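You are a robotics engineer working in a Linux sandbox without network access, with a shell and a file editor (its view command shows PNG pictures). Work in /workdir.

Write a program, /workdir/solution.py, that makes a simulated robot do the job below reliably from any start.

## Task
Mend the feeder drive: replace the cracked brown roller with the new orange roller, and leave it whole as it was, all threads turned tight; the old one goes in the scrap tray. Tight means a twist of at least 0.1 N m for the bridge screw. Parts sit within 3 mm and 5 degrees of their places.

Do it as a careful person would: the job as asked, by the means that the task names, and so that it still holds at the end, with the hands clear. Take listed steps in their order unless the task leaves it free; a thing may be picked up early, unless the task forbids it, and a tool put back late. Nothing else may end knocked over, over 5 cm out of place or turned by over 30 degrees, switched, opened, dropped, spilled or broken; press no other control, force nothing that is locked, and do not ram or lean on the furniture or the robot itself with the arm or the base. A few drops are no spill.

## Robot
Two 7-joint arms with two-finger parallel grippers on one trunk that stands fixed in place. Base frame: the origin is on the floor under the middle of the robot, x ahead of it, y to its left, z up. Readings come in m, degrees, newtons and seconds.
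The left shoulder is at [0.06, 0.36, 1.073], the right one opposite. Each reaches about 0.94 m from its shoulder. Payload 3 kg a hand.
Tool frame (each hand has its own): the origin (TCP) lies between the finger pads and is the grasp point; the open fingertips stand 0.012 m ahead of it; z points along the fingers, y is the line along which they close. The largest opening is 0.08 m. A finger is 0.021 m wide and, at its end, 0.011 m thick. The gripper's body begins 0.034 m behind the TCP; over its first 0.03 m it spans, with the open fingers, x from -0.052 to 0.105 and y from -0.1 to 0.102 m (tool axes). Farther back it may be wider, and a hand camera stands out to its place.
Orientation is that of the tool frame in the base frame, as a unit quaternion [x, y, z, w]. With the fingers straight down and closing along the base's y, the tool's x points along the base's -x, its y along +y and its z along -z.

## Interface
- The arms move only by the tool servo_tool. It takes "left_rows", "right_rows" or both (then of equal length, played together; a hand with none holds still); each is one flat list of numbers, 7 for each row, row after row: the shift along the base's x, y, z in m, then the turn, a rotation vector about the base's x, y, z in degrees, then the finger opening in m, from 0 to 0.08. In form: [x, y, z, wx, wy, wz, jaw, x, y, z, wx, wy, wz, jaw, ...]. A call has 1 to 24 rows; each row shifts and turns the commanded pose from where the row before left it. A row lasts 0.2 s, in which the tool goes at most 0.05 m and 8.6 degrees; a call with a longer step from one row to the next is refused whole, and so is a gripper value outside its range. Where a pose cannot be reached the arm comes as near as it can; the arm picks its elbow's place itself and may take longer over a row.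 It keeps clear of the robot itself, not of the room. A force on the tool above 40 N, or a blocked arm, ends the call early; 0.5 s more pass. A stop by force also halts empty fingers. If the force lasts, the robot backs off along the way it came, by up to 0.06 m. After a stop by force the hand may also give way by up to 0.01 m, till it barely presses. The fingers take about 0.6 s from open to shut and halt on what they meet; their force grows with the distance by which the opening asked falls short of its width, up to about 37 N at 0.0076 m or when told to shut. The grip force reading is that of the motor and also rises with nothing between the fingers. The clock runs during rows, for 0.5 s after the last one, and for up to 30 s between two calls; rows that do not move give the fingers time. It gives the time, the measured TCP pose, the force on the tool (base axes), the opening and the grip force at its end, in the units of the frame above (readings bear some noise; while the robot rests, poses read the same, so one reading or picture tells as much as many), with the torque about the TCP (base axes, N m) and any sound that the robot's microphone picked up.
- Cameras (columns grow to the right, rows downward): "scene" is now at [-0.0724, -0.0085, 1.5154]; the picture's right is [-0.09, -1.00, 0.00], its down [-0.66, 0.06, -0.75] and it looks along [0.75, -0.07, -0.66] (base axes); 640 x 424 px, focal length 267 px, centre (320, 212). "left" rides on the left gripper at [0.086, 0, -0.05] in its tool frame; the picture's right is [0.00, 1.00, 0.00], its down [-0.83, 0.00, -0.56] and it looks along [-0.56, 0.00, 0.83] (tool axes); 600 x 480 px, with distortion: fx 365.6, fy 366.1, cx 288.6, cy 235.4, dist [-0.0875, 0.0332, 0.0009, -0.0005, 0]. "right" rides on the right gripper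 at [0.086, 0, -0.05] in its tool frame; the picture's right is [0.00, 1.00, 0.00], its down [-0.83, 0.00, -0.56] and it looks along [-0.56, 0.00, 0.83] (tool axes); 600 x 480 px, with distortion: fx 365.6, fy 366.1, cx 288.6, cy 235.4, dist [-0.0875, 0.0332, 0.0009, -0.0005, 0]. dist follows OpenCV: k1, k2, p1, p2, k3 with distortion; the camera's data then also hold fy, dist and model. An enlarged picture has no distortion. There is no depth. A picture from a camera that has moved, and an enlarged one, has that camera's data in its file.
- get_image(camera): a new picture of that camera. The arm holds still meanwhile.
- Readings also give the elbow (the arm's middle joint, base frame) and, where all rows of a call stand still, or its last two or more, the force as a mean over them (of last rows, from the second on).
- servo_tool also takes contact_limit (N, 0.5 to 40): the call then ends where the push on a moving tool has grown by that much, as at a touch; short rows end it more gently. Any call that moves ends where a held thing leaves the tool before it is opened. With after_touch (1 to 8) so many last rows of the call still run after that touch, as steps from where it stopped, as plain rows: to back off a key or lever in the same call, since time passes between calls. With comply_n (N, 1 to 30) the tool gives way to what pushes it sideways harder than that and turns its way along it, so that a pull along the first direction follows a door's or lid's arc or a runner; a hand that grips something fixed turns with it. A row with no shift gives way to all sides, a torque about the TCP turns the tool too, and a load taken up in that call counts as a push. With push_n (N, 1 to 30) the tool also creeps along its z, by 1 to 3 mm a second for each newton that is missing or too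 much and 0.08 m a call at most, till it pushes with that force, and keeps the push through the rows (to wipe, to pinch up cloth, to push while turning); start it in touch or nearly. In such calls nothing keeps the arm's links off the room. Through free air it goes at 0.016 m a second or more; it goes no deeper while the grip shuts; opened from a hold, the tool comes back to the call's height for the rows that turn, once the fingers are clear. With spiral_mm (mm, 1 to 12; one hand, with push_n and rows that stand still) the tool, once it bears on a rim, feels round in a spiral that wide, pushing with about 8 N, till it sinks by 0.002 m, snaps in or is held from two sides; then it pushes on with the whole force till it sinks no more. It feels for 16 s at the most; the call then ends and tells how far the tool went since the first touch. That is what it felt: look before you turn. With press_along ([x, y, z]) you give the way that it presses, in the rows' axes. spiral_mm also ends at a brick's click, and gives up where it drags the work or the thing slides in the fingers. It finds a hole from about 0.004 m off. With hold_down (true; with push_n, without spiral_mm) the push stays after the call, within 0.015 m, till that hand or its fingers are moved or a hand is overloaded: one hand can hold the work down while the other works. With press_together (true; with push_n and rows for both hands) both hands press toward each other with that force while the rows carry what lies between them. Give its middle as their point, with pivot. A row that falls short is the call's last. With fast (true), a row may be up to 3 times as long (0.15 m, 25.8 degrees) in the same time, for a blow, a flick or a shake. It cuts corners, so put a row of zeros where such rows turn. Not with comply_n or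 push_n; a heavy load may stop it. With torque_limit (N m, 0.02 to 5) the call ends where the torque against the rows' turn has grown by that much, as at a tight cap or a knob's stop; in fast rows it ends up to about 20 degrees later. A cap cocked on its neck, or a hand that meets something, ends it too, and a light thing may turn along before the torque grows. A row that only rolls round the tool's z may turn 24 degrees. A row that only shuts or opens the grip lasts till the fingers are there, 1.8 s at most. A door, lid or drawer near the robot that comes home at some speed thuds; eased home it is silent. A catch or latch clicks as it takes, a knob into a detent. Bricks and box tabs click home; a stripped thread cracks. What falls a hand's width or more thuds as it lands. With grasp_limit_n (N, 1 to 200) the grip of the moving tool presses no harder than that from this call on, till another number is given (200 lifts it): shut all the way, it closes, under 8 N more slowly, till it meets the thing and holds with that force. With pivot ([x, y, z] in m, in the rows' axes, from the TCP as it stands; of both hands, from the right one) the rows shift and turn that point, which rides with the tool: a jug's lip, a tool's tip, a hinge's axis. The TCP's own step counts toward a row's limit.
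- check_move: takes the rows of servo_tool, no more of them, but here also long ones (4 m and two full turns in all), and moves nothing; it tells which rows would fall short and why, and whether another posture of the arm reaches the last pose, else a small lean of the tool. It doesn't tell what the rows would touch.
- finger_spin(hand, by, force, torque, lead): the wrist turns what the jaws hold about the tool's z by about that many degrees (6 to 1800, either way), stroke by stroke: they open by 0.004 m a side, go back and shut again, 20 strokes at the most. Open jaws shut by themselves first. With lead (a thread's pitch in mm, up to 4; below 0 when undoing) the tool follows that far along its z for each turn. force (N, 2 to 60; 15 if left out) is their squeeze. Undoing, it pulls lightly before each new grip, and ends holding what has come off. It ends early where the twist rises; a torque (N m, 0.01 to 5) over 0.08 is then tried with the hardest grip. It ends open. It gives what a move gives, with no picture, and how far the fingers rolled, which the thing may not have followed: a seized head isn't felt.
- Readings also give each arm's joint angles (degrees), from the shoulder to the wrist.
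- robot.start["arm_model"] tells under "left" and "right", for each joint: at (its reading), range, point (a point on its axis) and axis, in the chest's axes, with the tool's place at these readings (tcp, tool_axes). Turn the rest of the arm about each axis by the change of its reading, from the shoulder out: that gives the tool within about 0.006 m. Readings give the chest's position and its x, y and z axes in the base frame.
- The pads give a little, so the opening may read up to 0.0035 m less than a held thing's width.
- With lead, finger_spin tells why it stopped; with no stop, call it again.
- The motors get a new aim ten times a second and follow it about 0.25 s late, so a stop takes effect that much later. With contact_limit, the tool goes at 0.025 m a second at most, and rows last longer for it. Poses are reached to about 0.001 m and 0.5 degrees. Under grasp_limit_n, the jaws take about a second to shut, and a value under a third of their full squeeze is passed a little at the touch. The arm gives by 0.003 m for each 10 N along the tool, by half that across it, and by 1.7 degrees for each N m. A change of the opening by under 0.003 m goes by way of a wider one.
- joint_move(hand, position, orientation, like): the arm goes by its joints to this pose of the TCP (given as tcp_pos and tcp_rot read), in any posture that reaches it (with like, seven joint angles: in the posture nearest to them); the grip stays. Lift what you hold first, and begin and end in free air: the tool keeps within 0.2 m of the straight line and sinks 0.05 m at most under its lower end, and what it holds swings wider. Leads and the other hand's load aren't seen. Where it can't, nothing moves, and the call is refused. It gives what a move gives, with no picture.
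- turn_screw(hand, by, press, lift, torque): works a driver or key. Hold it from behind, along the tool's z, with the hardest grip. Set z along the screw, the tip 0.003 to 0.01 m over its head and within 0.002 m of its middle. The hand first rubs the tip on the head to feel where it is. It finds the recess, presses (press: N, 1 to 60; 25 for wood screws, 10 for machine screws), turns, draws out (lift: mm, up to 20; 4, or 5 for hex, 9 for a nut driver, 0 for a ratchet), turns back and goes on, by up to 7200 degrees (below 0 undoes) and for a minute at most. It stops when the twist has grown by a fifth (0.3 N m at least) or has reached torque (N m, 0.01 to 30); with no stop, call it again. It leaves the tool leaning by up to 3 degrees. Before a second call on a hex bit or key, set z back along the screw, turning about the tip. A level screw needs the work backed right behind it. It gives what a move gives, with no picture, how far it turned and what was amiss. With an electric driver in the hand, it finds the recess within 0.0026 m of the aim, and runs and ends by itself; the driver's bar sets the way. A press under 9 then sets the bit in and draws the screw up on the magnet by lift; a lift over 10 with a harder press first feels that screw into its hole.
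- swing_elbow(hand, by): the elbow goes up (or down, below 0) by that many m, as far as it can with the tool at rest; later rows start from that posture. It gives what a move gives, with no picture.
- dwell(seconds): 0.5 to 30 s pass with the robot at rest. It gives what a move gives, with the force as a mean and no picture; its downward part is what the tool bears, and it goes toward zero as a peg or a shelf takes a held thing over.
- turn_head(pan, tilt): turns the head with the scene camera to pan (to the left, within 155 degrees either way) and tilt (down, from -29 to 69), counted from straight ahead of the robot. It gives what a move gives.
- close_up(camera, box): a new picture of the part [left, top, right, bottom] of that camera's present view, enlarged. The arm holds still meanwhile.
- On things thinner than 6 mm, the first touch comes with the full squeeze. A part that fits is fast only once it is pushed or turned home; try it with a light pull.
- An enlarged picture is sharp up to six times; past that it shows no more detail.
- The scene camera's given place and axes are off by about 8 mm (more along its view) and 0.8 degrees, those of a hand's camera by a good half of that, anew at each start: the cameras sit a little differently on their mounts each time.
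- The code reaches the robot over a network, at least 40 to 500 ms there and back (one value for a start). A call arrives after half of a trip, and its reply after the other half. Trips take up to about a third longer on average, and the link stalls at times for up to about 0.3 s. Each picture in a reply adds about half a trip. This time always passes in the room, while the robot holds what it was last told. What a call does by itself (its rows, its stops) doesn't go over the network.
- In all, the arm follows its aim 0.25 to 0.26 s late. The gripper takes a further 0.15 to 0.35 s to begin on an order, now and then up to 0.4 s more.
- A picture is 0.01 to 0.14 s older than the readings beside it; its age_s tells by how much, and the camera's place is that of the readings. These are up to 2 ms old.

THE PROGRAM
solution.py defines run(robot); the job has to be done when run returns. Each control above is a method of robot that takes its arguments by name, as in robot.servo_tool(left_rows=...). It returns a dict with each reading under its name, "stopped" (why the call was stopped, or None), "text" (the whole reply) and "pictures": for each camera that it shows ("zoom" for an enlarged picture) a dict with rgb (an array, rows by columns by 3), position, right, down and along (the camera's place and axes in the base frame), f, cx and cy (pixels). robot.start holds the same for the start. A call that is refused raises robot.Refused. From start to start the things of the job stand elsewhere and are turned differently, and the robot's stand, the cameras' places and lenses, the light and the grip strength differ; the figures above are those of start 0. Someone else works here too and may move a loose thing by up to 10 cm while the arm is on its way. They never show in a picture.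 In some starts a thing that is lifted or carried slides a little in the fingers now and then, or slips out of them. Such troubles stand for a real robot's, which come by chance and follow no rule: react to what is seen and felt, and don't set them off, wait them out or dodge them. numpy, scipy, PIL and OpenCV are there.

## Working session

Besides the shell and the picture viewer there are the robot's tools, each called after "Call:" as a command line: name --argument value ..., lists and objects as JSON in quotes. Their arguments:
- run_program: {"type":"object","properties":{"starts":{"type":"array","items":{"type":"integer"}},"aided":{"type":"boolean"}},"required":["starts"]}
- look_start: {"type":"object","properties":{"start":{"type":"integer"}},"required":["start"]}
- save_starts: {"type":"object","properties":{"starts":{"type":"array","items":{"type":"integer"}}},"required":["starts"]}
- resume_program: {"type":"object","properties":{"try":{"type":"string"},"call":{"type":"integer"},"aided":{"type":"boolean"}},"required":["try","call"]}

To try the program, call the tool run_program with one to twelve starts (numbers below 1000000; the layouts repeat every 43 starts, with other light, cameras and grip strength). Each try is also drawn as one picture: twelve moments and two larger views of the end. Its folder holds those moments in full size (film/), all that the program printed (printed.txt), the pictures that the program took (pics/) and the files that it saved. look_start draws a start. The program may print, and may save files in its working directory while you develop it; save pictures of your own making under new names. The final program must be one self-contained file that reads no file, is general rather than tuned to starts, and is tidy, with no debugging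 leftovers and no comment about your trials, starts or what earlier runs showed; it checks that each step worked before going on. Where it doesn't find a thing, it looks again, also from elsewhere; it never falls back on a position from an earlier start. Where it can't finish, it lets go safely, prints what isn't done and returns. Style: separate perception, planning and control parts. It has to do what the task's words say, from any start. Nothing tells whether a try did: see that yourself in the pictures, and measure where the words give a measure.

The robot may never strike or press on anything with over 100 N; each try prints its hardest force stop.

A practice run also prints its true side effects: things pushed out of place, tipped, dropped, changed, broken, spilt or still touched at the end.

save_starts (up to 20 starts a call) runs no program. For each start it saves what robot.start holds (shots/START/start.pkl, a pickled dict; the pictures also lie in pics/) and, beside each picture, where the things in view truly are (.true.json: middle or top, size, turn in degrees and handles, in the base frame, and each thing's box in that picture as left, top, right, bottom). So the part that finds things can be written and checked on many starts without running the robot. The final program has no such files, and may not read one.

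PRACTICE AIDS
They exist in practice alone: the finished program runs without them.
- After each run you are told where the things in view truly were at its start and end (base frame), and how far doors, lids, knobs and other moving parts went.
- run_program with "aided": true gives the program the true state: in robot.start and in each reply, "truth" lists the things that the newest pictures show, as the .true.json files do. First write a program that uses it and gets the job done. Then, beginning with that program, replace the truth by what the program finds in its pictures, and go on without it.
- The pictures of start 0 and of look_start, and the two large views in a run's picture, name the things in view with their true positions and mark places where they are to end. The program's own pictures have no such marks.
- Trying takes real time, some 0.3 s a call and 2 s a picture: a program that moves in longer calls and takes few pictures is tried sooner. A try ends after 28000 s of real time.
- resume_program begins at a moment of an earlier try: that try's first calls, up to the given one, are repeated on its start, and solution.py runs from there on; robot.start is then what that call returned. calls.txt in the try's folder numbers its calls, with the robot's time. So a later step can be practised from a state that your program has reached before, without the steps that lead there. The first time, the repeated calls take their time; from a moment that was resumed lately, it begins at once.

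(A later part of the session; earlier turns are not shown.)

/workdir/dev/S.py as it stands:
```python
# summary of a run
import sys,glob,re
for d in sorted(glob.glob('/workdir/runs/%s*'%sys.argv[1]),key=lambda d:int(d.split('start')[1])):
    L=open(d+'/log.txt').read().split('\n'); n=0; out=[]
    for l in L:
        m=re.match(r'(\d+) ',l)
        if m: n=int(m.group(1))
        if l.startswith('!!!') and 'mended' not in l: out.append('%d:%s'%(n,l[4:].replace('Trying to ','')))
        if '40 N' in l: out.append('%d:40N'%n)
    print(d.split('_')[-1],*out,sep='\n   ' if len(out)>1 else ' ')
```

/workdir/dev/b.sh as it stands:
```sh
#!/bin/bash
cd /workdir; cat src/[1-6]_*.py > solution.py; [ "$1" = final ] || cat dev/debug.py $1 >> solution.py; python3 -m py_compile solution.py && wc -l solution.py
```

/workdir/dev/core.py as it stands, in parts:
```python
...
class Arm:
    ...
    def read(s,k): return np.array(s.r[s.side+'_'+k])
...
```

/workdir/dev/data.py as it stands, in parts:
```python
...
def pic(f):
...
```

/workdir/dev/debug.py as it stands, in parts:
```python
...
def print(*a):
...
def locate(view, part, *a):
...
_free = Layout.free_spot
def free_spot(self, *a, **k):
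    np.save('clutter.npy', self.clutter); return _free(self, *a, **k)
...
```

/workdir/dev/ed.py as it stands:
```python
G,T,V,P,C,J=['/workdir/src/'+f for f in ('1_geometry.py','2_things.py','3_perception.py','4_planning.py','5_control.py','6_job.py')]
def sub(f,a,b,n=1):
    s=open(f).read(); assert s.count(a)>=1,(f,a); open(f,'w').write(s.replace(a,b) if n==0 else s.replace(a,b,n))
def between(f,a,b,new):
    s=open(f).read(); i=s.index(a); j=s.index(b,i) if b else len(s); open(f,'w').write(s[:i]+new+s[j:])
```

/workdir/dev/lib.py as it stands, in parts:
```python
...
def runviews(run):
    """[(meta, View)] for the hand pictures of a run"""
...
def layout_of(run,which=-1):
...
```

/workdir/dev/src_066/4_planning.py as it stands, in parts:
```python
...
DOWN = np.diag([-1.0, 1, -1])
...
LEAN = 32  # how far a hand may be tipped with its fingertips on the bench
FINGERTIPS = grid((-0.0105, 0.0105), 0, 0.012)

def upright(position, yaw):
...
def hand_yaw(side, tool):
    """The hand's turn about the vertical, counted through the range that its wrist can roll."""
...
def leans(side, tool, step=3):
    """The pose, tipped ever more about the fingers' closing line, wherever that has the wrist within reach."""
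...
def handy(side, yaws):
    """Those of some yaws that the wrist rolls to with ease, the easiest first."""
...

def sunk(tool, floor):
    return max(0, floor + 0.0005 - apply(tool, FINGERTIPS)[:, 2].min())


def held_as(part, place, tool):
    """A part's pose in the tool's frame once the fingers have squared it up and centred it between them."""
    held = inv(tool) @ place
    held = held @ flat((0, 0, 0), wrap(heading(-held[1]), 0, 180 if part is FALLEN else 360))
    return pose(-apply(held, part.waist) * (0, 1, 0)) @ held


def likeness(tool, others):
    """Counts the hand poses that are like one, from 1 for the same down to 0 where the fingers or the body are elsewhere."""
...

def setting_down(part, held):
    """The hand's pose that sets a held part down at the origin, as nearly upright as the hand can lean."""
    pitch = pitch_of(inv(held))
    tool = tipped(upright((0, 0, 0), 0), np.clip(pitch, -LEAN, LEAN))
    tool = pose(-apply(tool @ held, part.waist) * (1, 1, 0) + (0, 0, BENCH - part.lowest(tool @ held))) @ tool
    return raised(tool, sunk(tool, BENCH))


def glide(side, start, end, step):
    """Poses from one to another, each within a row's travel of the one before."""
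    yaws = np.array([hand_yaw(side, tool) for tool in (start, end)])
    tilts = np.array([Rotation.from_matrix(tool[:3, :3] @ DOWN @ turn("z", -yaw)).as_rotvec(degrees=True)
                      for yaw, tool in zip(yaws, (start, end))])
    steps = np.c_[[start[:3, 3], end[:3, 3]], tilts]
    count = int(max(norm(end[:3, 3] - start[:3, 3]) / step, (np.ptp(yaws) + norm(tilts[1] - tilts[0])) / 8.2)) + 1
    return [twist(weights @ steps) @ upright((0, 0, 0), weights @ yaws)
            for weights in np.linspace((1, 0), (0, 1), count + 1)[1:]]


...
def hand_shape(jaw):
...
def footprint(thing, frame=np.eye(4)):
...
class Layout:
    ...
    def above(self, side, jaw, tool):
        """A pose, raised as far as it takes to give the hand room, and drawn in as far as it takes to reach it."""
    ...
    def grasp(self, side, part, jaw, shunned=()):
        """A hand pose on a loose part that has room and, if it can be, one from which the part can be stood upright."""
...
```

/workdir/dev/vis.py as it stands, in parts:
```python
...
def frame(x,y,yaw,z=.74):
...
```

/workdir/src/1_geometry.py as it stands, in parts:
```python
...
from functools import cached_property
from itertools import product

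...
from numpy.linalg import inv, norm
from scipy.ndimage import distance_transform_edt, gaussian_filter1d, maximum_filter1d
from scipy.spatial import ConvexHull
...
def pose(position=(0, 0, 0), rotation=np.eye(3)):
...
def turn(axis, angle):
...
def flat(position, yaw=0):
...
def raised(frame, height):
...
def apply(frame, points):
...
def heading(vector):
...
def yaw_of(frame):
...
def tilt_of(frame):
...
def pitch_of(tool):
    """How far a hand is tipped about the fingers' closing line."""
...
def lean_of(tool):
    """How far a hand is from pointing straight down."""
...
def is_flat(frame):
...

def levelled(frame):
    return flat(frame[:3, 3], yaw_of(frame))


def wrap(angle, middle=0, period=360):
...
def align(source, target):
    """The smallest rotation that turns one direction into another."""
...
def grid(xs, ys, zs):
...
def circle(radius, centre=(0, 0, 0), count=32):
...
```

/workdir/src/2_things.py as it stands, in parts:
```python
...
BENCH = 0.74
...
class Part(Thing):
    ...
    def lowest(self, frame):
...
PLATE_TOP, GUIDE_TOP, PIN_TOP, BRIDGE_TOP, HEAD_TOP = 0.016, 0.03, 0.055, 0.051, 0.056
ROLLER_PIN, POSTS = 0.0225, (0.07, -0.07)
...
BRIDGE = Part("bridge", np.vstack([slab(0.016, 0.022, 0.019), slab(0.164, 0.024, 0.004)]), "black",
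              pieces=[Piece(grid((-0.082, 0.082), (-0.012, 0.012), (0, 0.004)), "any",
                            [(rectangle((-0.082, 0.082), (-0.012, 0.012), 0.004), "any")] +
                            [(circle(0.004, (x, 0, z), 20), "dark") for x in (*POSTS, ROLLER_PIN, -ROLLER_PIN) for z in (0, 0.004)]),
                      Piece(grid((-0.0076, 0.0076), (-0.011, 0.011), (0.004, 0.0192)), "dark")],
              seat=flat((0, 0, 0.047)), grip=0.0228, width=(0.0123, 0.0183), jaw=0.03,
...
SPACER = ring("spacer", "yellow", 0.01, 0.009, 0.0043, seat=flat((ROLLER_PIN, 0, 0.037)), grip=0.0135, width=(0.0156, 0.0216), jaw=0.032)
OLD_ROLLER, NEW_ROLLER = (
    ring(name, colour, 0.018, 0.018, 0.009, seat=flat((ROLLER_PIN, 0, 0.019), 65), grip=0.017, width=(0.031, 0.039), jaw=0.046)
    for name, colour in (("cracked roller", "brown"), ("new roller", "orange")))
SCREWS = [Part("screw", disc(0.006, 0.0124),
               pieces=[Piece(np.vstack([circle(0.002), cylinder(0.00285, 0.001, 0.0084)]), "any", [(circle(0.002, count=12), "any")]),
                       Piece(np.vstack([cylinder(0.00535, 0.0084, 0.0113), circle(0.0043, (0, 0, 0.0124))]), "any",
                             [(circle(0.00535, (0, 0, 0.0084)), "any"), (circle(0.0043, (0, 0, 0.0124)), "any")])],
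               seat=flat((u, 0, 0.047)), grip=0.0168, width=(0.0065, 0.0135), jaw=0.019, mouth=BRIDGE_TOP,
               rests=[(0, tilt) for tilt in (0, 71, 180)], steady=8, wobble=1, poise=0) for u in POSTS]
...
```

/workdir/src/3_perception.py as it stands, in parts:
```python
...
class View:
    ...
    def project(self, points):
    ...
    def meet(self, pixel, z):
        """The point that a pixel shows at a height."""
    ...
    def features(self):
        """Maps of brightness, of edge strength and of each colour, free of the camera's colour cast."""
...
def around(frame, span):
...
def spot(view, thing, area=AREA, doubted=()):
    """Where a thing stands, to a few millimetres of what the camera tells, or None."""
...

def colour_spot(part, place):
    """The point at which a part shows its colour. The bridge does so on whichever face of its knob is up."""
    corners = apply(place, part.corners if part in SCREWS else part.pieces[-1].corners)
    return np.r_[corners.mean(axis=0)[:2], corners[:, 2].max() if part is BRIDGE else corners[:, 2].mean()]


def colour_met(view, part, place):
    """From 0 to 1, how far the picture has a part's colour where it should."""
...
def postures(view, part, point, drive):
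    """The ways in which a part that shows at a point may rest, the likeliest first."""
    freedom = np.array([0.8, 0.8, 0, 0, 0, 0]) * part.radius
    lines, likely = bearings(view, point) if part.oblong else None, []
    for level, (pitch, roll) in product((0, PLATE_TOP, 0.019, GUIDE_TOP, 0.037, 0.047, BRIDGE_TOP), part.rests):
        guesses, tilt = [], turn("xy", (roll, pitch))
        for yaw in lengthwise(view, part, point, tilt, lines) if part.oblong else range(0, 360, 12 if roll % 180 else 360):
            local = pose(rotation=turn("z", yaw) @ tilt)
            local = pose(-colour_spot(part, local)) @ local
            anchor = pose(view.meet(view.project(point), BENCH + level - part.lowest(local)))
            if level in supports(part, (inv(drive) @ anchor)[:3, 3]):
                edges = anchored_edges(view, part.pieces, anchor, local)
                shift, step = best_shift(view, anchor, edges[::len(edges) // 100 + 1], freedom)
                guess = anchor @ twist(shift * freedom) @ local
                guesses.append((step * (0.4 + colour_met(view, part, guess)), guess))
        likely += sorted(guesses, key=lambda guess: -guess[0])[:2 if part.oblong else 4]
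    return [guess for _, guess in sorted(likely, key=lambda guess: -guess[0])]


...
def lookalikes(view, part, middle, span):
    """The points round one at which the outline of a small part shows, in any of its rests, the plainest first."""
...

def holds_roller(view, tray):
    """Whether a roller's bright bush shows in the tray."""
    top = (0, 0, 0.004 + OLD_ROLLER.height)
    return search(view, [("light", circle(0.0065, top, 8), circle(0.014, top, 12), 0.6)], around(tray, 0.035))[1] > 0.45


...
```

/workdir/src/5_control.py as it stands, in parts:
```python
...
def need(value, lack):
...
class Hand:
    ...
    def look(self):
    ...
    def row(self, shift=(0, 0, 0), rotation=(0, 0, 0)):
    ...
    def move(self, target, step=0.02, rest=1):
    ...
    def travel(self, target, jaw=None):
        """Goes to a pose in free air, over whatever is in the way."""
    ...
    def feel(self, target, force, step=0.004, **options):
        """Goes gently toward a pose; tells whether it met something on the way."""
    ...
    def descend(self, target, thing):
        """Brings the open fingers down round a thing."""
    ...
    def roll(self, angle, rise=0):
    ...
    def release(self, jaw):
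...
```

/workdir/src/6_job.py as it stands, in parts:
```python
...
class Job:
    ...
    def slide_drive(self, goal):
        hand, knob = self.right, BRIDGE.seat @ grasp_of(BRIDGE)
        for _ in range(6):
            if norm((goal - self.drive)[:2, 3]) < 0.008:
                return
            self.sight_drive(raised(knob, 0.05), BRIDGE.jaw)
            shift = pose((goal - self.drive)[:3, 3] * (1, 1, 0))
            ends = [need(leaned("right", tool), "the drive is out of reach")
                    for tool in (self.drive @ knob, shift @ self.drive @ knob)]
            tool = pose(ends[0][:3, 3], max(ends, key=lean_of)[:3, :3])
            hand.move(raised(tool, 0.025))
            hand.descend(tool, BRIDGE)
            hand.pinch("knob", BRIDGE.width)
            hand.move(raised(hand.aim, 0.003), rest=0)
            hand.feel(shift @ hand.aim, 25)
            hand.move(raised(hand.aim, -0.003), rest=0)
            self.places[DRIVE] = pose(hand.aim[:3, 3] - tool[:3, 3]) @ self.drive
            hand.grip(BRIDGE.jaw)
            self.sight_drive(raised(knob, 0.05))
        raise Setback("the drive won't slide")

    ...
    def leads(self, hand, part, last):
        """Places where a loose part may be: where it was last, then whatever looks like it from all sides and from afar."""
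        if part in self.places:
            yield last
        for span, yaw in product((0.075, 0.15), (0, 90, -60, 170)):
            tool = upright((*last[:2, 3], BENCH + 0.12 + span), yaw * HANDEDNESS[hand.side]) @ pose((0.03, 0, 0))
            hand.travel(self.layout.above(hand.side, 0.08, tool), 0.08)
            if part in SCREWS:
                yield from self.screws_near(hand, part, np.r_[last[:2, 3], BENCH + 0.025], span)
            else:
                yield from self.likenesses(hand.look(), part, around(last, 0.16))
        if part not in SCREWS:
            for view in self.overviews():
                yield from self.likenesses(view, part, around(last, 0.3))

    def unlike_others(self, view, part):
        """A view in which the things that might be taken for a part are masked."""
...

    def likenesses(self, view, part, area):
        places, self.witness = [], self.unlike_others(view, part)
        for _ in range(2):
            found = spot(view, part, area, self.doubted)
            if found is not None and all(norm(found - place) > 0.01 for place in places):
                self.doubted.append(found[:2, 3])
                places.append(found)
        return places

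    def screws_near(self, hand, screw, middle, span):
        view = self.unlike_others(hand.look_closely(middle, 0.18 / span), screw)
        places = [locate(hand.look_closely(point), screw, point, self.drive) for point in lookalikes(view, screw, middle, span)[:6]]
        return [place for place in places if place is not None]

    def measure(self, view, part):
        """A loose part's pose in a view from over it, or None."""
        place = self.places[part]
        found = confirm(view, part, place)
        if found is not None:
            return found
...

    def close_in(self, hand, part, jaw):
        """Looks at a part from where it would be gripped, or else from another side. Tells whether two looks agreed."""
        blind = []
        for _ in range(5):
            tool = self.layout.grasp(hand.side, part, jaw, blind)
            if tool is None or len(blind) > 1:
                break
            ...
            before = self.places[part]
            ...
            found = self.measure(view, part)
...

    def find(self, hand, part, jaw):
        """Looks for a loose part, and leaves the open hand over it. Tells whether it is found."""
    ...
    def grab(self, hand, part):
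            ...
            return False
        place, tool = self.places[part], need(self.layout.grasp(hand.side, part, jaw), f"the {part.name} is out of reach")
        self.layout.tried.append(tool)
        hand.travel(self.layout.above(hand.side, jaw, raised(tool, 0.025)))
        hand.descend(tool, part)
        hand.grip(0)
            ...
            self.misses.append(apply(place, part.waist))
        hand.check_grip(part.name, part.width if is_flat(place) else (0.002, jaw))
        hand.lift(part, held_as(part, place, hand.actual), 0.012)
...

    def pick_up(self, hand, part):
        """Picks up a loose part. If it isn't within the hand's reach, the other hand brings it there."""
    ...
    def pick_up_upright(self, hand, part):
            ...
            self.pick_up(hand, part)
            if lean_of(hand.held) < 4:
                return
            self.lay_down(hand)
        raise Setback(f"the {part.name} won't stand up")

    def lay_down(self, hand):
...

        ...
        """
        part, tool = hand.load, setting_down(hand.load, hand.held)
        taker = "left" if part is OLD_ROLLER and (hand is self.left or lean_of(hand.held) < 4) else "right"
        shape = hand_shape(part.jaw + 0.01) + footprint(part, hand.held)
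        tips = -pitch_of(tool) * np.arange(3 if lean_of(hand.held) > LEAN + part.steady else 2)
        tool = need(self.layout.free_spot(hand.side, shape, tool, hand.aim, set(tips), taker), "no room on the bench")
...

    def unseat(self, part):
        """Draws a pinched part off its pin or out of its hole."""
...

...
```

View /workdir/m.png

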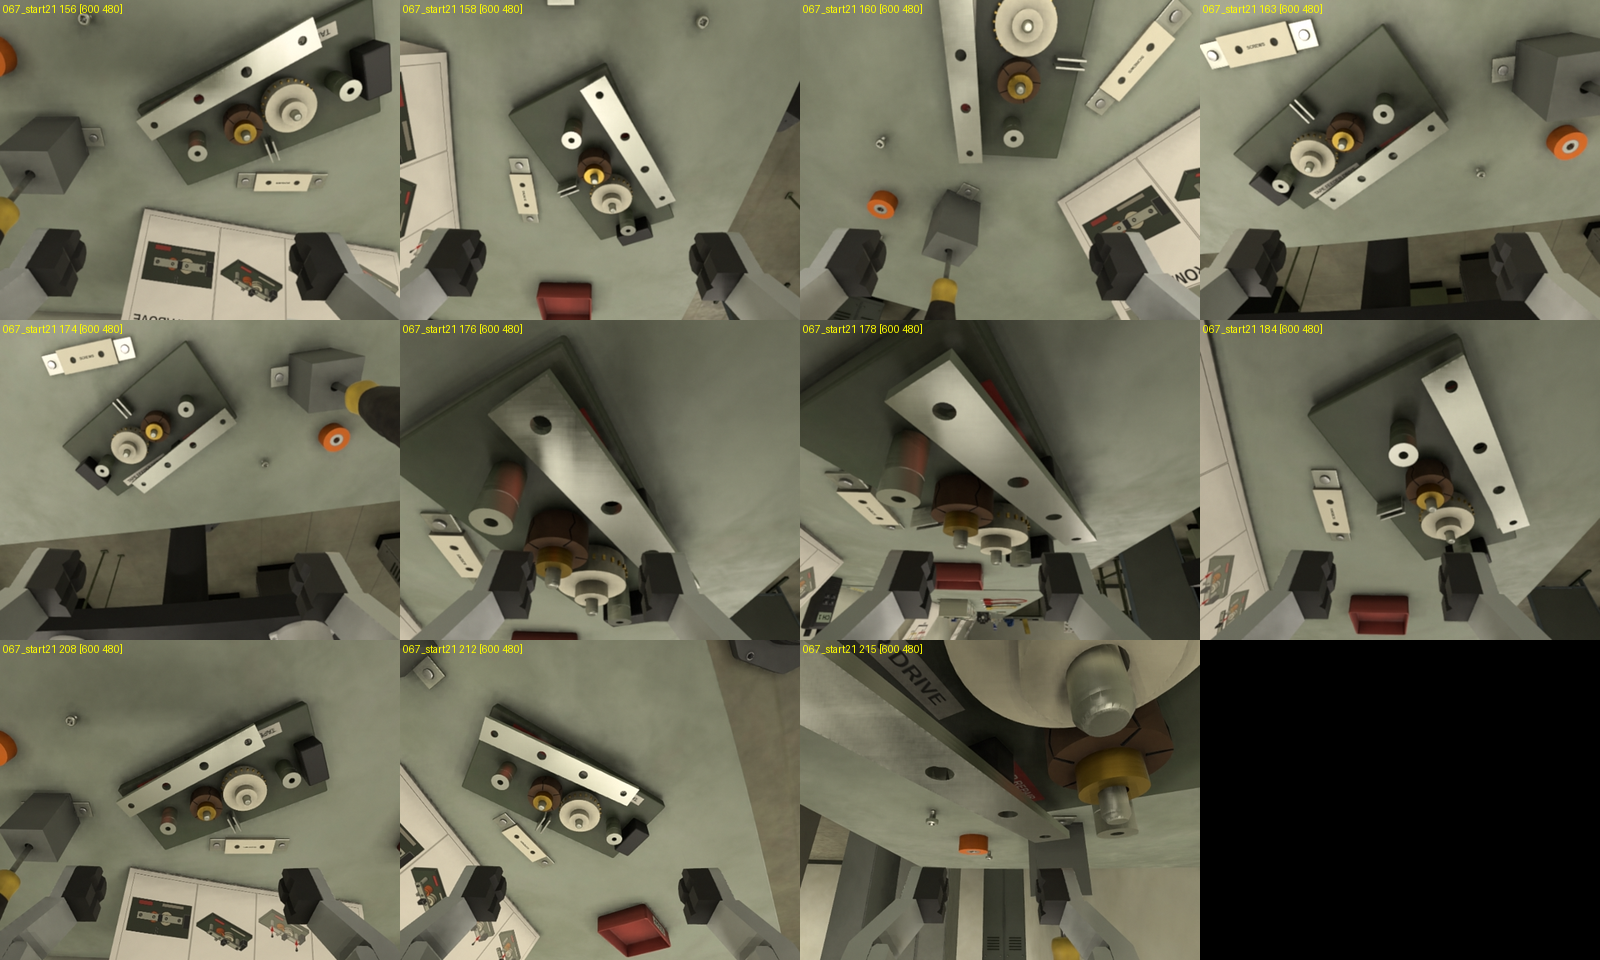

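```bash
cd /workdir; cp -r src dev/src_067; cat dev/lib.py; cat dev/t61.py | head -40; grep "T:" runs/066_start10/log.txt | tail -1 | cut -c1-200;  grep -c "find.leads" runs/066_start10/log.txt; grep "get_image.*find.leads" runs/066_start10/log.txt | head -12
```

```text
import sys,glob; sys.path.insert(0,'/workdir/dev')
import data, pickle
from PIL import Image,ImageDraw
for f in sorted(glob.glob('/workdir/src/[1-6]_*.py')): exec(compile(open(f).read(),f,'exec'))
np.set_printoptions(precision=4,suppress=True,linewidth=170)
def draw(view,frame,edges,k=3,pad=25,size=None,text=''):
    px=view.project(apply(frame,edges[:,:3])); lo=np.maximum(px.min(0)-pad,0).astype(int); hi=np.minimum(px.max(0)+pad,view.size).astype(int)
    if size: k=min(size[0]/(hi[0]-lo[0]),size[1]/(hi[1]-lo[1]))
    im=Image.fromarray(view.image[lo[1]:hi[1],lo[0]:hi[0]].astype(np.uint8)); im=im.resize((int(im.width*k),int(im.height*k)),Image.BICUBIC); d=ImageDraw.Draw(im)
    for u,v in (px-lo)*k: d.ellipse([u-1,v-1,u+1,v+1],fill=(0,255,255))
    d.text((3,3),text,fill=(255,255,0)); return im
def sheet(ims,cols,out='/workdir/m.png'):
    w=max(i.width for i in ims); h=max(i.height for i in ims); W=Image.new('RGB',(cols*w,h*((len(ims)+cols-1)//cols)))
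    for k,im in enumerate(ims): W.paste(im,(k%cols*w,k//cols*h))
    W.save(out)

MOUNT=pose([.086,0,-.05],Rotation.from_matrix(np.array([[0,1,0],[-.8272,0,-.5619],[-.5619,0,.8272]]).T).as_matrix())
def handview(p,gap=.08):
    v=View(p)
    if '_right' in p['file'] or '_left' in p['file']: v.mask_fingers(v.frame@inv(MOUNT),gap)
    return v
def runviews(run):
    """[(meta, View)] for the hand pictures of a run"""
    import json
    meta=pickle.load(open(f'/workdir/runs/{run}/meta.pkl','rb'))
    files=[f for f in sorted(glob.glob(f'/workdir/runs/{run}/pics/*.png')) if '/000_' not in f and ('_right' in f or '_left' in f or ('_zoom' in f and data.pic(f)['position'][2]<1.35))]
    out=[]
    for (n,m),f in zip(sorted(meta.items()),files):
        aim=pose((m['aim'][:3,3]),m['measured'][:3,:3]); v=View(data.pic(f),aim@m['mount']); v.file=f
        if '_zoom' not in f: v.mask_fingers(aim,m['gap'])
        m['n']=n; m['aim']=aim; out.append((m,v))
    return out
THINGS={t.name:t for t in list(globals().values()) if isinstance(t,Thing)}; THINGS['screw']=SCREWS[0]; THINGS['screw2']=SCREWS[1]
def layout_of(run,which=-1):
    meta=pickle.load(open(f'/workdir/runs/{run}/meta.pkl','rb')); ms=[meta[k] for k in sorted(meta)]
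    zs=[f for f in sorted(glob.glob(f'/workdir/runs/{run}/pics/*zoom.png'))]
    L=Layout(); L.places.update({THINGS[k]:v for k,v in ms[which]['places'].items()})
    import os
    if os.path.exists(f'/workdir/runs/{run}/clutter.npy'): L.clutter=np.load(f'/workdir/runs/{run}/clutter.npy')
    else:
        v=View(data.pic(zs[1])); P={THINGS[k]:v_ for k,v_ in ms[3]['places'].items()}; P[DRIVE]=ms[2]['places']['feeder drive']
        v.frame[:3,3]-=(spot(v,DRIVE)-P[DRIVE])[:3,3]*(1,1,0); L.clutter=clutter(v,P)
    return L
def topmap(L,text='',k=2):
    H=L.clutter; im=np.full(H.shape+(3,),200,np.uint8); im[H==NO_BENCH]=60; im[H==LOW]=(120,120,220); im[H==TALL]=(40,40,160)
    im[(overreach('right',CELLS)>0)&(H==0)]=150; im[(abs(overreach('left',CELLS)-.05)<.003)]=(0,160,0)
    for t,f in L.places.items(): im[cells_of(apply(f,t.top))]=(220,60,30)
    im=Image.fromarray(im[::-1,::-1]).resize((H.shape[1]*k,H.shape[0]*k),0); ImageDraw.Draw(im).text((3,3),text,fill=(255,255,0)); return im
exec(open('/workdir/dev/lib.py').read())
import time
D=pickle.load(open('/workdir/dev/bridges.pkl','rb'))
def mk(d):
    v=View.__new__(View); v.__dict__.update(d); v.image=v.image.astype(np.float32); v.clear=v.clear.copy(); return v
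def prep(m,d):
    v=mk(d); place=m['places']['bridge']; drive=m['places']['feeder drive']
    others={THINGS[k]:p for k,p in m['places'].items() if k not in('feeder drive','bridge','scrap tray')}
    others.update({THINGS[k]:drive@THINGS[k].seat for k in m['stack']}); others[BLOCK]=drive
    v.clear[cv2.dilate(silhouettes(v,others),np.ones((9,9),np.uint8))>0]=0
    f=spot(v,BRIDGE,around(place,0.05))
    return v,(colour_spot(BRIDGE,place) if f is None else apply(f,(0,0,.75*BRIDGE.height))),drive
def mid(T): c=apply(T,BRIDGE.corners); return apply(T,(0,0,.0098))
if __name__=='__main__':
    import cProfile,pstats
    run,m,d,t=D[3]; v,p,drive=prep(m,d); print(t)
    cProfile.run('T=locate(v,BRIDGE,p,drive)','/tmp/prof'); pstats.Stats('/tmp/prof').sort_stats('cumtime').print_stats(12); print(mid(T),yaw_of(T),tilt_of(T))
    ims=[]; last=None
    for run,m,d,t in D:
        if (run,t['centre'])!=last and t['centre'][2]>.76:
            im=Image.fromarray(d['image']).resize((400,320)); ImageDraw.Draw(im).text((3,3),f"{run} {m['n']} {t['yaw']}/{t['tilt']}",fill=(255,255,0)); ims.append(im)
        last=(run,t['centre'])
    sheet(ims,4)
      T: basef [692, -23, 767] -94.0/0; rollern [667, -179, 749] 127.0/0; spacerb [690, -45, 781] -96.0/0; bridges [728, -74, 767] -93.0/180; screwb [779, -125, 746] 71.0/0; screwb [707, -245, 746] -5
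168
144 get_image right grab.find.leads
178 get_image right grab.find.leads
180 get_image right grab.find.leads
191 get_image right grab.find.leads
194 get_image right grab.find.leads
205 get_image right grab.find.leads
207 get_image right grab.find.leads
218 get_image right grab.find.leads
221 get_image right grab.find.leads
249 get_image right find.leads.overviews
253 get_image right find.leads.overviews
258 get_image left find.leads.overviews
```

```bash
cd /workdir; cat > /tmp/p.py <<'E'
exec(open('/workdir/dev/ed.py').read())
sub(G,"from itertools import product","from itertools import combinations, product")
sub(G,"gaussian_filter1d, maximum_filter1d","gaussian_filter1d, maximum_filter, maximum_filter1d")
sub(G,'''def levelled(frame):''','''def is_inverted(frame):
    return frame[2, 2] < -0.6


def levelled(frame):''')
sub(V,'''def holds_roller(''','''def hole_rows(view, middle):
    """The middles of the rows of four dark spots, spaced like the bridge's holes, that show round a point."""
    millimetre = 0.001 * view.focal[0] / norm(middle - view.frame[:3, 3])
    light = cv2.GaussianBlur(view.features["light"], (0, 0), 1.5 * millimetre)
    darker = np.min([np.roll(light, shift[:2], (0, 1)) for shift in np.int32(circle(8 * millimetre, count=8))], axis=0) - light
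    peaks = np.argwhere((darker == maximum_filter(darker, int(8 * millimetre))) & (darker > 0.12))
    spots, rows = np.array([view.meet(pixel[::-1] + 0.5, middle[2]) for pixel in peaks]), []
    for first, last in combinations(spots, 2):
        centre, length = (first + last) / 2, norm(last - first)
        if 0.122 < length < 0.17 and norm(centre - middle) < 0.25:
            local = apply(inv(flat(centre, heading(last - first))), spots) * (2 * POSTS[0] / length, 3, 0)
            if all(norm(local - (x, 0, 0), axis=1).min() < 0.005 for x in (ROLLER_PIN, -ROLLER_PIN)):
                rows.append(centre)
    return rows


def holds_roller(''')
E
python3 /tmp/p.py
cat > dev/t64.py <<'E'
exec(open('/workdir/dev/lib.py').read())
import time
for run in sys.argv[1:]:
    k=0
    for m,v in runviews(run):
        t=[t for t in m['truth'] or [] if 'steel bridge' in t['name']]
        if 'leads' in m['who'] and t and '_zoom' not in v.file and k<10 and t[0]['centre'][2]<.795:
            t=t[0]; k+=1; t0=time.time(); mid=np.r_[(m['aim']@pose((-.03,0,0)))[:2,3],BENCH+.025]
            R=hole_rows(v,mid); out=[]
            for p in R[:2]:
                T=locate(v,BRIDGE,p,m['places']['feeder drive'])
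                out.append((np.round((p-t['centre'])[:2]*1e3).tolist(), None if T is None else (np.round((apply(T,(0,0,.0098))-t['centre'])*1e3).tolist(),round(wrap(yaw_of(T)-t['yaw'],0,180)),round(tilt_of(T)))))
            print(run,m['n'],t['tilt'],len(R),out,'%.1fs'%(time.time()-t0),flush=True)
E
(python3 dev/t64.py 067_start21 065_start0 065_start2 > /tmp/a.txt 2>&1 &  python3 dev/t64.py 066_start10 066_start8 065_start4 065_start5 > /tmp/b.txt 2>&1; wait); cat /tmp/a.txt /tmp/b.txt
```

```text
067_start21 156 180 2 [([5.0, 2.0], ([0.0, -0.0, 1.0], 0, 172)), ([42.0, 50.0], None)] 6.2s
067_start21 158 180 2 [([52.0, 16.0], None), ([-3.0, 9.0], ([-1.0, 3.0, -2.0], 0, 180))] 7.1s
067_start21 160 180 0 [] 0.2s
067_start21 163 180 1 [([-7.0, 2.0], ([-16.0, 10.0, -17.0], 1, 176))] 3.0s
067_start21 166 180 2 [([3.0, 1.0], ([1.0, 1.0, -2.0], 0, 180)), ([38.0, 49.0], None)] 4.8s
067_start21 168 180 1 [([-1.0, 6.0], ([2.0, -1.0, 20.0], 0, 0))] 2.2s
067_start21 171 180 0 [] 0.2s
067_start21 174 180 1 [([-5.0, 3.0], ([-7.0, -1.0, -18.0], 0, 177))] 2.4s
067_start21 189 180 0 [] 0.2s
067_start21 193 180 1 [([7.0, -2.0], ([1.0, -0.0, -2.0], 0, 180))] 1.7s
065_start0 155 0 1 [([11.0, 310.0], None)] 2.7s
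065_start0 157 0 0 [] 0.2s
065_start0 159 0 1 [([4.0, 301.0], None)] 3.3s
065_start0 162 0 0 [] 0.2s
065_start0 165 0 0 [] 0.2s
065_start0 167 0 0 [] 0.2s
065_start0 170 0 2 [([-25.0, 307.0], ([-46.0, 304.0, 67.0], -31, 79)), ([3.0, 303.0], None)] 5.6s
065_start0 173 0 2 [([-5.0, 310.0], None), ([-12.0, 312.0], None)] 6.0s
065_start0 180 0 0 [] 0.2s
065_start0 185 0 0 [] 0.2s
065_start2 152 0 1 [([-13.0, -7.0], ([-0.0, -1.0, -0.0], 0, 0))] 3.1s
065_start2 191 0 0 [] 0.1s
065_start2 239 0 0 [] 0.1s
065_start2 326 0 0 [] 0.1s
066_start10 144 180 2 [([-25.0, 65.0], None), ([9.0, 5.0], ([13.0, -1.0, -18.0], 0, 180))] 7.2s
066_start10 178 180 1 [([8.0, 1.0], ([-0.0, 1.0, 1.0], 0, 170))] 4.2s
066_start10 180 180 1 [([0.0, 5.0], ([0.0, -1.0, 1.0], 0, 179))] 2.9s
066_start10 191 180 5 [([3.0, -6.0], ([-1.0, -0.0, -2.0], 0, 173)), ([214.0, -5.0], ([215.0, -10.0, -12.0], -20, 141))] 4.2s
066_start10 194 180 1 [([-7.0, 2.0], ([-11.0, -3.0, -18.0], 0, 180))] 2.7s
066_start10 205 180 1 [([5.0, -2.0], ([7.0, -6.0, -16.0], 0, 178))] 2.7s
066_start10 207 180 1 [([1.0, 5.0], ([1.0, 1.0, -2.0], 0, 180))] 2.5s
066_start10 218 180 1 [([2.0, -4.0], ([0.0, 0.0, 13.0], 0, 0))] 2.7s
066_start10 221 180 1 [([-5.0, 1.0], ([1.0, 0.0, 0.0], -1, 171))] 2.5s
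066_start10 249 180 0 [] 0.1s
066_start8 172 90 1 [([-22.0, 39.0], ([-29.0, 2.0, 43.0], -2, 94))] 3.1s
065_start4 149 0 1 [([-13.0, 13.0], ([-2.0, 1.0, 2.0], -1, 1))] 1.3s
065_start4 199 0 0 [] 0.1s
065_start4 245 0 1 [([-15.0, 9.0], ([0.0, -0.0, -1.0], 0, 0))] 1.3s
065_start5 134 90 0 [] 0.1s
065_start5 161 0 0 [] 0.1s
065_start5 163 0 0 [] 0.2s
065_start5 165 0 13 [([240.0, 387.0], ([242.0, 382.0, 6.0], -8, 134)), ([237.0, 379.0], ([248.0, 372.0, 4.0], -8, 151))] 2.5s
065_start5 168 0 1 [([59.0, 440.0], ([49.0, 439.0, 10.0], 20, 74))] 2.1s
065_start5 171 0 1 [([4.0, 449.0], None)] 2.6s
065_start5 173 0 0 [] 0.1s
065_start5 176 0 0 [] 0.1s
065_start5 179 0 9 [([59.0, 432.0], ([55.0, 431.0, 37.0], 20, 80)), ([58.0, 437.0], ([70.0, 436.0, 35.0], 20, 100))] 4.3s
065_start5 186 0 1 [([-10.0, 4.0], ([-1.0, 0.0, -0.0], 0, 0))] 1.1s
```

```bash
cd /workdir; cat > /tmp/p.py <<'E'
exec(open('/workdir/dev/ed.py').read())
between(V,"def hole_rows(","def holds_roller(",'''def hole_rows(view, middle, span):
    """The middles of the rows of four dark spots, spaced like the bridge's holes, near a point; the plainest first."""
    millimetre = 0.001 * view.focal[0] / norm(middle - view.frame[:3, 3])
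    light = cv2.GaussianBlur(view.features["light"], (0, 0), 1.5 * millimetre)
    shifts = np.int32(circle(8 * millimetre, count=8)[:, :2])
    darker = np.min([np.roll(light, shift, (0, 1)) for shift in shifts], axis=0) - light
    peaks = np.argwhere((darker == maximum_filter(darker, int(8 * millimetre))) & (darker > 0.12))
    spots, rows = np.array([view.meet(pixel[::-1] + 0.5, middle[2]) for pixel in peaks]), []
    for first, last in combinations(spots, 2):
        centre, length = (first + last) / 2, norm(last - first)
        if 0.122 < length < 0.17 and norm(centre - middle) < span:
            along, across, _ = np.abs(apply(inv(flat(centre, heading(last - first))), spots).T) * 2 * POSTS[0] / length
            on_it = (along < 0.08) & (across < 0.009)
            inner = np.hypot(along - ROLLER_PIN, 3 * across) < 0.005
            if inner.sum() == 2 and on_it.sum() < 6:
                rows.append((darker[tuple(peaks[inner].T)].min(), centre))
    return [centre for _, centre in sorted(rows, key=lambda row: -row[0])]


''')
sub(V,'''def colour_spot(''','''def sinks_into(part, place, drive):
    """Whether a pose would put some of a part inside the drive's plate."""
    return np.all(np.abs(apply(inv(drive) @ place, part.corners)) < (0.105, 0.05, PLATE_TOP - 0.007), axis=1).any()


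def colour_spot(''')
sub(V,'''                guesses.append((step * (0.4 + colour_met(view, part, guess)), guess))
''','''                if not sinks_into(part, guess, drive):
                    guesses.append((step * (0.4 + colour_met(view, part, guess)), guess))
''')
# planning
sub(P,'''FINGERTIPS = grid(''','''HEEL = 22  # how far a hand may be rolled about the fingers' width with an inverted bridge on the bench
FINGERTIPS = grid(''')
sub(P,'''def sunk(tool, floor):''','''def grasp_across(place, slide, yaw):
    """The hand's pose with the fingertips across the bridge, so far from its middle, and its width there."""
    section = apply(place, (BRIDGE.pieces[0] if slide else BRIDGE).corners * (0, 1, 1) + (slide, 0, 0))
    tool = upright(section.mean(axis=0), yaw)
    tool[:3, :3] = align(tool[:3, 0], place[:3, 0] * np.sign(place[:3, 0] @ tool[:3, 0])) @ tool[:3, :3]
    _, across, depth = apply(inv(tool), section).T
    tool = tool @ pose((0, (across.min() + across.max()) / 2, depth.min() - 0.003))
    return raised(tool, sunk(tool, BRIDGE.lowest(place))), np.ptp(across)


def is_across(part, held):
    return part is BRIDGE and abs(held[0, 0]) > 0.7


def sunk(tool, floor):''')
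sub(P,'''    held = inv(tool) @ place
    held = held @ flat(''','''    held = inv(tool) @ place
    if is_across(part, held):
        return pose(held[:3, 3], turn("x", -wrap(heading(held[1:, 1]), 0, 90)) @ held[:3, :3])
    held = held @ flat(''')
between(P,"def setting_down(","def glide(",'''def setting_down(part, held):
    """The hand's pose that sets a held part down at the origin, as nearly upright as the hand can lean."""
    if is_across(part, held):
        lean = turn("x", HEEL * is_inverted(upright((0, 0, 0), 0) @ held))
    else:
        lean = turn("y", np.clip(pitch_of(inv(held)), -LEAN, LEAN))
    tool = pose(rotation=DOWN @ lean)
    tool = pose(-apply(tool @ held, part.waist) * (1, 1, 0) + (0, 0, BENCH - part.lowest(tool @ held))) @ tool
    return raised(tool, sunk(tool, BENCH))


''')
sub(P,'''    def free_spot(self''','''    def grasp_by_plate(self, side):
        """The roomiest hand pose across the loose bridge and the opening that it takes, or None."""
        place, grasps = self.places[BRIDGE], []
        for slide, yaw in product((0, 0.022, -0.022, 0.034, -0.034, 0.046, -0.046), handy(side, yaw_of(place) + np.array([0, 180]))):
            tool, width = grasp_across(place, slide, yaw)
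            for leaning in leans(side, tool)[:1]:
                room = self.room(hand_shape(width + 0.012), [leaning], [BRIDGE], BRIDGE.lowest(place) + 0.004, 0.002)[0]
                cost = 0.2 * abs(slide) + 6e-4 * lean_of(leaning) + 0.03 * likeness(leaning, self.tried)
                grasps.append((min(room, 0.01) + 2 * min(room, 0) - cost, (leaning, width + 0.012)))
        return max(grasps, key=lambda grasp: grasp[0])[1] if grasps else None

    def free_spot(self''')
# job
between(J,"    def likenesses(","    def screws_near(",'''    def likenesses(self, view, part, area):
        places, self.witness = [], self.unlike_others(view, part)
        for _ in range(2):
            found = spot(view, part, area, self.doubted)
            if found is not None and all(norm(found - place) > 0.01 for place in places):
                self.doubted.append(found[:2, 3])
                places.append(found)
        return places

    def bridges_near(self, view, last):
        """Poses of the bridge: where its knob shows, and where its holes do, as they do when it lies on its back."""
        knobs = [apply(place, (0, 0, 0.75 * BRIDGE.height)) for place in self.likenesses(view, BRIDGE, around(last, 0.16))]
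        for point in hole_rows(view, np.r_[last[:2, 3], BENCH + 0.03], 0.2)[:2] + knobs:
            place = locate(view, BRIDGE, point, self.drive)
            if place is not None:
                self.witness = view
                yield place

''')
sub(J,'''            else:
                yield from self.likenesses(hand.look(), part, around(last, 0.16))''','''            elif part is BRIDGE:
                yield from self.bridges_near(hand.look(), last)
            else:
                yield from self.likenesses(hand.look(), part, around(last, 0.16))''')
between(J,'''        self.unlike_others(view, part)
        if part in SCREWS:
            points = lookalikes''',"    def close_in(",'''        self.unlike_others(view, part)
        expected, level = colour_spot(part, place), 0.75 * part.height
        if part in SCREWS:
            points = lookalikes(view, part, apply(place, part.waist), 0)
        elif part is BRIDGE and is_inverted(place):
            points = hole_rows(view, expected, 0.04)
        else:
            found = spot(view, part, around(pose(view.meet(view.project(expected), BENCH + level)), 0.035 if part is BRIDGE else 0.05))
            points = [] if found is None else [apply(found, (0, 0, level))]
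        return locate(view, part, points[0] if points else expected, self.drive, self.witness)

''')
between(J,'''        place, tool = self.places[part], need(self.layout.grasp(''','''        hand.descend(tool, part)''','''        place, far = self.places[part], f"the {part.name} is out of reach"
        by_plate = part is BRIDGE and (is_inverted(place) or len(self.layout.tried) > 1)
        tool, jaw = need(self.layout.grasp_by_plate(hand.side), far) if by_plate else (need(self.layout.grasp(hand.side, part, jaw), far), jaw)
        self.layout.tried.append(tool)
        hand.travel(self.layout.above(hand.side, jaw, raised(tool, 0.025)), jaw)
''')
sub(J,"part.width if is_flat(place) else (0.002, jaw))","part.width if is_flat(place) and not by_plate else (0.002, jaw))")
sub(J,"            if lean_of(hand.held) < 4:\n                return\n","            if lean_of(hand.held) < 4 and not is_across(part, hand.held):\n                return\n")
sub(J,"        for _ in range(5):\n            self.pick_up(hand, part)","        for _ in range(6):\n            self.pick_up(hand, part)")
sub(J,'''        part, tool = hand.load, setting_down(hand.load, hand.held)
''','''        part, tool = hand.load, setting_down(hand.load, hand.held)
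        if is_across(part, hand.held):
            return self.lay_bridge_open(hand, tool)
''')
sub(J,'''    def unseat(self, part):''','''    def lay_bridge_open(self, hand, tool):
        """Lays the bridge, held by its plate, where its knob is easy to get at. If it is on its back, pushes it over there."""
        shape = hand_shape(0.04) + footprint(BRIDGE, hand.held) + [(0, y, 0, 0.045) for y in (-0.06, 0.06)]
        tool = need(self.layout.free_spot(hand.side, shape, tool, hand.aim), "no room on the bench")
        hand.travel(raised(tool, 0.035))
        hand.feel(raised(tool, -0.006), 3)
        place = hand.actual @ hand.held
        hand.release(hand.gap + 0.005)
        if is_inverted(place):
            push = pose(-0.02 * tool[:3, 2] * (1, 1, 0) / norm(tool[:2, 2]))
            hand.move(push @ raised(hand.aim, 0.002), 0.003)
            place = push @ place
        self.places[BRIDGE] = flat((*place[:2, 3], BENCH), yaw_of(place))
        hand.move(raised(hand.aim, 0.05), 0.01, rest=0)

    def unseat(self, part):''')
E
python3 /tmp/p.py; dev/b.sh
cat > /tmp/t.py <<'E'
exec(open('/workdir/dev/lib.py').read())
for run,c,yaw,rolls in (('067_start21',(.708,-.129,.767),-58,(180,90,-90,0)),('066_start10',(.728,-.074,.767),-93,(180,))):
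  for roll in rolls:
    L=layout_of(run); L.stack=[OLD_ROLLER,SPACER]
    place=flat(c,yaw)@pose(rotation=turn('x',roll))@pose((0,0,-.0096)); L.places[BRIDGE]=place
    tool,jaw=L.grasp_by_plate('right'); held=held_as(BRIDGE,place,tool)
    print(run,roll,'tool',tool[:3,3],hand_yaw('right',tool),lean_of(tool),jaw,'room',L.room(hand_shape(jaw),[tool],[BRIDGE],BRIDGE.lowest(place)+.004,.002)); print(held[:3])
    t=setting_down(BRIDGE,held); del L.places[BRIDGE]
    shape=hand_shape(0.04) + footprint(BRIDGE, held) + [(0, y, 0, 0.045) for y in (-0.06, 0.06)]
    s=L.free_spot('right',shape,t,tool); print(t[:3,3],lean_of(t),None if s is None else (s[:3,3],hand_yaw('right',s),tilt_of(s@held)))
E
python3 /tmp/t.py
```

```text
2078 solution.py
067_start21 180 tool [ 0.6963 -0.1103  0.7796] 122.0 0.0 0.03599999999999991 room [0.0021]
[[ 1.    -0.     0.     0.022]
 [ 0.     1.    -0.     0.   ]
 [ 0.     0.     1.     0.003]]
[0.022  0.0072 0.7647] 21.99999999999997 (array([ 0.6672, -0.4361,  0.7647]), np.float64(152.0), np.float64(158.0))
067_start21 90 tool [ 0.7028 -0.1063  0.782 ] 122.0 0.0 0.015999999999999893 room [0.0021]
[[ 1.     0.    -0.     0.022]
 [ 0.     0.     1.    -0.002]
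 [ 0.    -1.     0.     0.015]]
[ 0.022  -0.0143  0.767 ] 0.0 (array([ 0.7955, -0.4288,  0.767 ]), np.float64(122.0), np.float64(90.0))
067_start21 -90 tool [ 0.7132 -0.1517  0.782 ] 122.0 0.0 0.015999999999999893 room [0.013]
[[ 1.     0.     0.    -0.022]
 [ 0.    -0.    -1.     0.002]
 [ 0.     1.    -0.     0.015]]
[-0.022   0.0143  0.767 ] 0.0 (array([ 0.7945, -0.4512,  0.767 ]), np.float64(121.99999999999994), np.float64(89.99999999999999))
067_start21 0 tool [ 0.6963 -0.1103  0.7699] 122.0 0.0 0.03599999999999991 room [0.]
[[ 1.      0.      0.      0.022 ]
 [ 0.     -1.      0.     -0.    ]
 [ 0.      0.     -1.      0.0125]]
[0.022  0.     0.7525] 0.0 (array([ 0.7833, -0.4813,  0.7525]), np.float64(122.0), np.float64(8.537736462515939e-07))
066_start10 180 tool [ 0.728  -0.074   0.7796] 87.0 1.2074182791366184e-06 0.03599999999999991 room [0.0038]
[[ 1.    -0.    -0.     0.   ]
 [ 0.     1.    -0.     0.   ]
 [ 0.     0.     1.     0.003]]
[-0.      0.0072  0.7647] 21.99999999999997 (array([ 0.6861, -0.2961,  0.7647]), np.float64(147.0), np.float64(158.00000000000006))
```

```bash
cd /workdir; cat > /tmp/x.py <<'E'
SEED = 5
def PLAN(u):
    r = lambda a, b: u(a, b) * (u(0, 1) < 0.5)
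    P = {'spacer': [r(.0, .12), 0, r(.0, .15)], 'cracked roller': [r(.0, .12), r(.02, .4)], 'new roller': [r(.02, .2)], 'bridge': [r(.0, .12), 0, r(.0, .15)]}
    return {'bridge': P['bridge'][:1]}
def KEEP(self, S): return S[:5]
_CAP = 700
E
cat dev/e2.py /tmp/x.py > /tmp/e.py; dev/b.sh /tmp/e.py; python3 dev/S.py 066 | cut -c1-120 | head -70
```

```text
2114 solution.py
start0
   142:take off the bridge: the bridge doesn't lift
   167:dropped spacer 167
   167:take off the spacer: the spacer slipped (emulated)
   249:take off the spacer: can't find the spacer
   261:take off the spacer: the fingers missed the spacer
   340:take off the spacer: can't find the spacer
   349:take off the spacer: the fingers missed the spacer
   406:dropped cracked roller 406
   406:put the cracked roller in the scrap tray: the cracked roller slipped (emulated)
   418:put the cracked roller in the scrap tray: the fingers missed the cracked roller
   431:put the cracked roller in the scrap tray: something is in the way of the cracked roller
   447:put the cracked roller in the scrap tray: something is in the way of the cracked roller
   462:put the cracked roller in the scrap tray: something is in the way of the cracked roller
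   520:put the cracked roller in the scrap tray: something is in the way of the cracked roller
   532:put the cracked roller in the scrap tray: the fingers missed the cracked roller
   537:Not done: put the cracked roller in the scrap tray; put on the new roller; put on the spacer; put on the bridge
start5
   36:40N
   36:take out the first screw: the right hand was stopped on its way
   142:dropped bridge 142
   142:take off the bridge: the bridge slipped (emulated)
   170:dropped bridge 170
   170:take off the bridge: the bridge slipped (emulated)
   197:dropped spacer 197
   197:take off the spacer: the spacer slipped (emulated)
   229:dropped cracked roller 229
   229:take off the cracked roller: the cracked roller slipped (emulated)
   377:put on the new roller: the new roller doesn't go on its pin
   406:dropped spacer 406
   406:put on the spacer: the spacer slipped (emulated)
start8
   97:take out the second screw: the fingers missed the screw
   155:take off the bridge: the bridge doesn't lift
   167:dropped bridge 167
   167:take off the bridge: the bridge slipped (emulated)
   184:take off the bridge: something is in the way of the bridge
   192:take off the bridge: something is in the way of the bridge
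   201:take off the bridge: something is in the way of the bridge
   209:take off the bridge: something is in the way of the bridge
   218:take off the bridge: something is in the way of the bridge
   223:Not done: take off the bridge; take off the spacer; take off the cracked roller; put the cracked roller in the sc
start10
   139:dropped bridge 139
   139:take off the bridge: the bridge slipped (emulated)
   151:take off the bridge: the fingers missed the bridge
   160:take off the bridge: the fingers missed the bridge
   366:take off the bridge: can't find the bridge
   564:take off the bridge: can't find the bridge
   753:take off the bridge: can't find the bridge
   799:take off the bridge: the fingers missed the bridge
   804:Not done: take off the bridge; take off the spacer; take off the cracked roller; put the cracked roller in the sc
start11
   126:dropped bridge 126
   126:take off the bridge: the bridge slipped (emulated)
   172:dropped spacer 172
   172:take off the spacer: the spacer slipped (emulated)
   216:dropped cracked roller 216
   216:take off the cracked roller: the cracked roller slipped (emulated)
   231:dropped cracked roller 231
   231:take off the cracked roller: the cracked roller slipped (emulated)
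   289:dropped new roller 289
   289:put on the new roller: the new roller slipped (emulated)
start12
   138:dropped bridge 138
   138:take off the bridge: the bridge slipped (emulated)
   223:dropped spacer 223
   223:take off the spacer: the spacer slipped (emulated)
   253:40N
   253:dropped cracked roller 253
```

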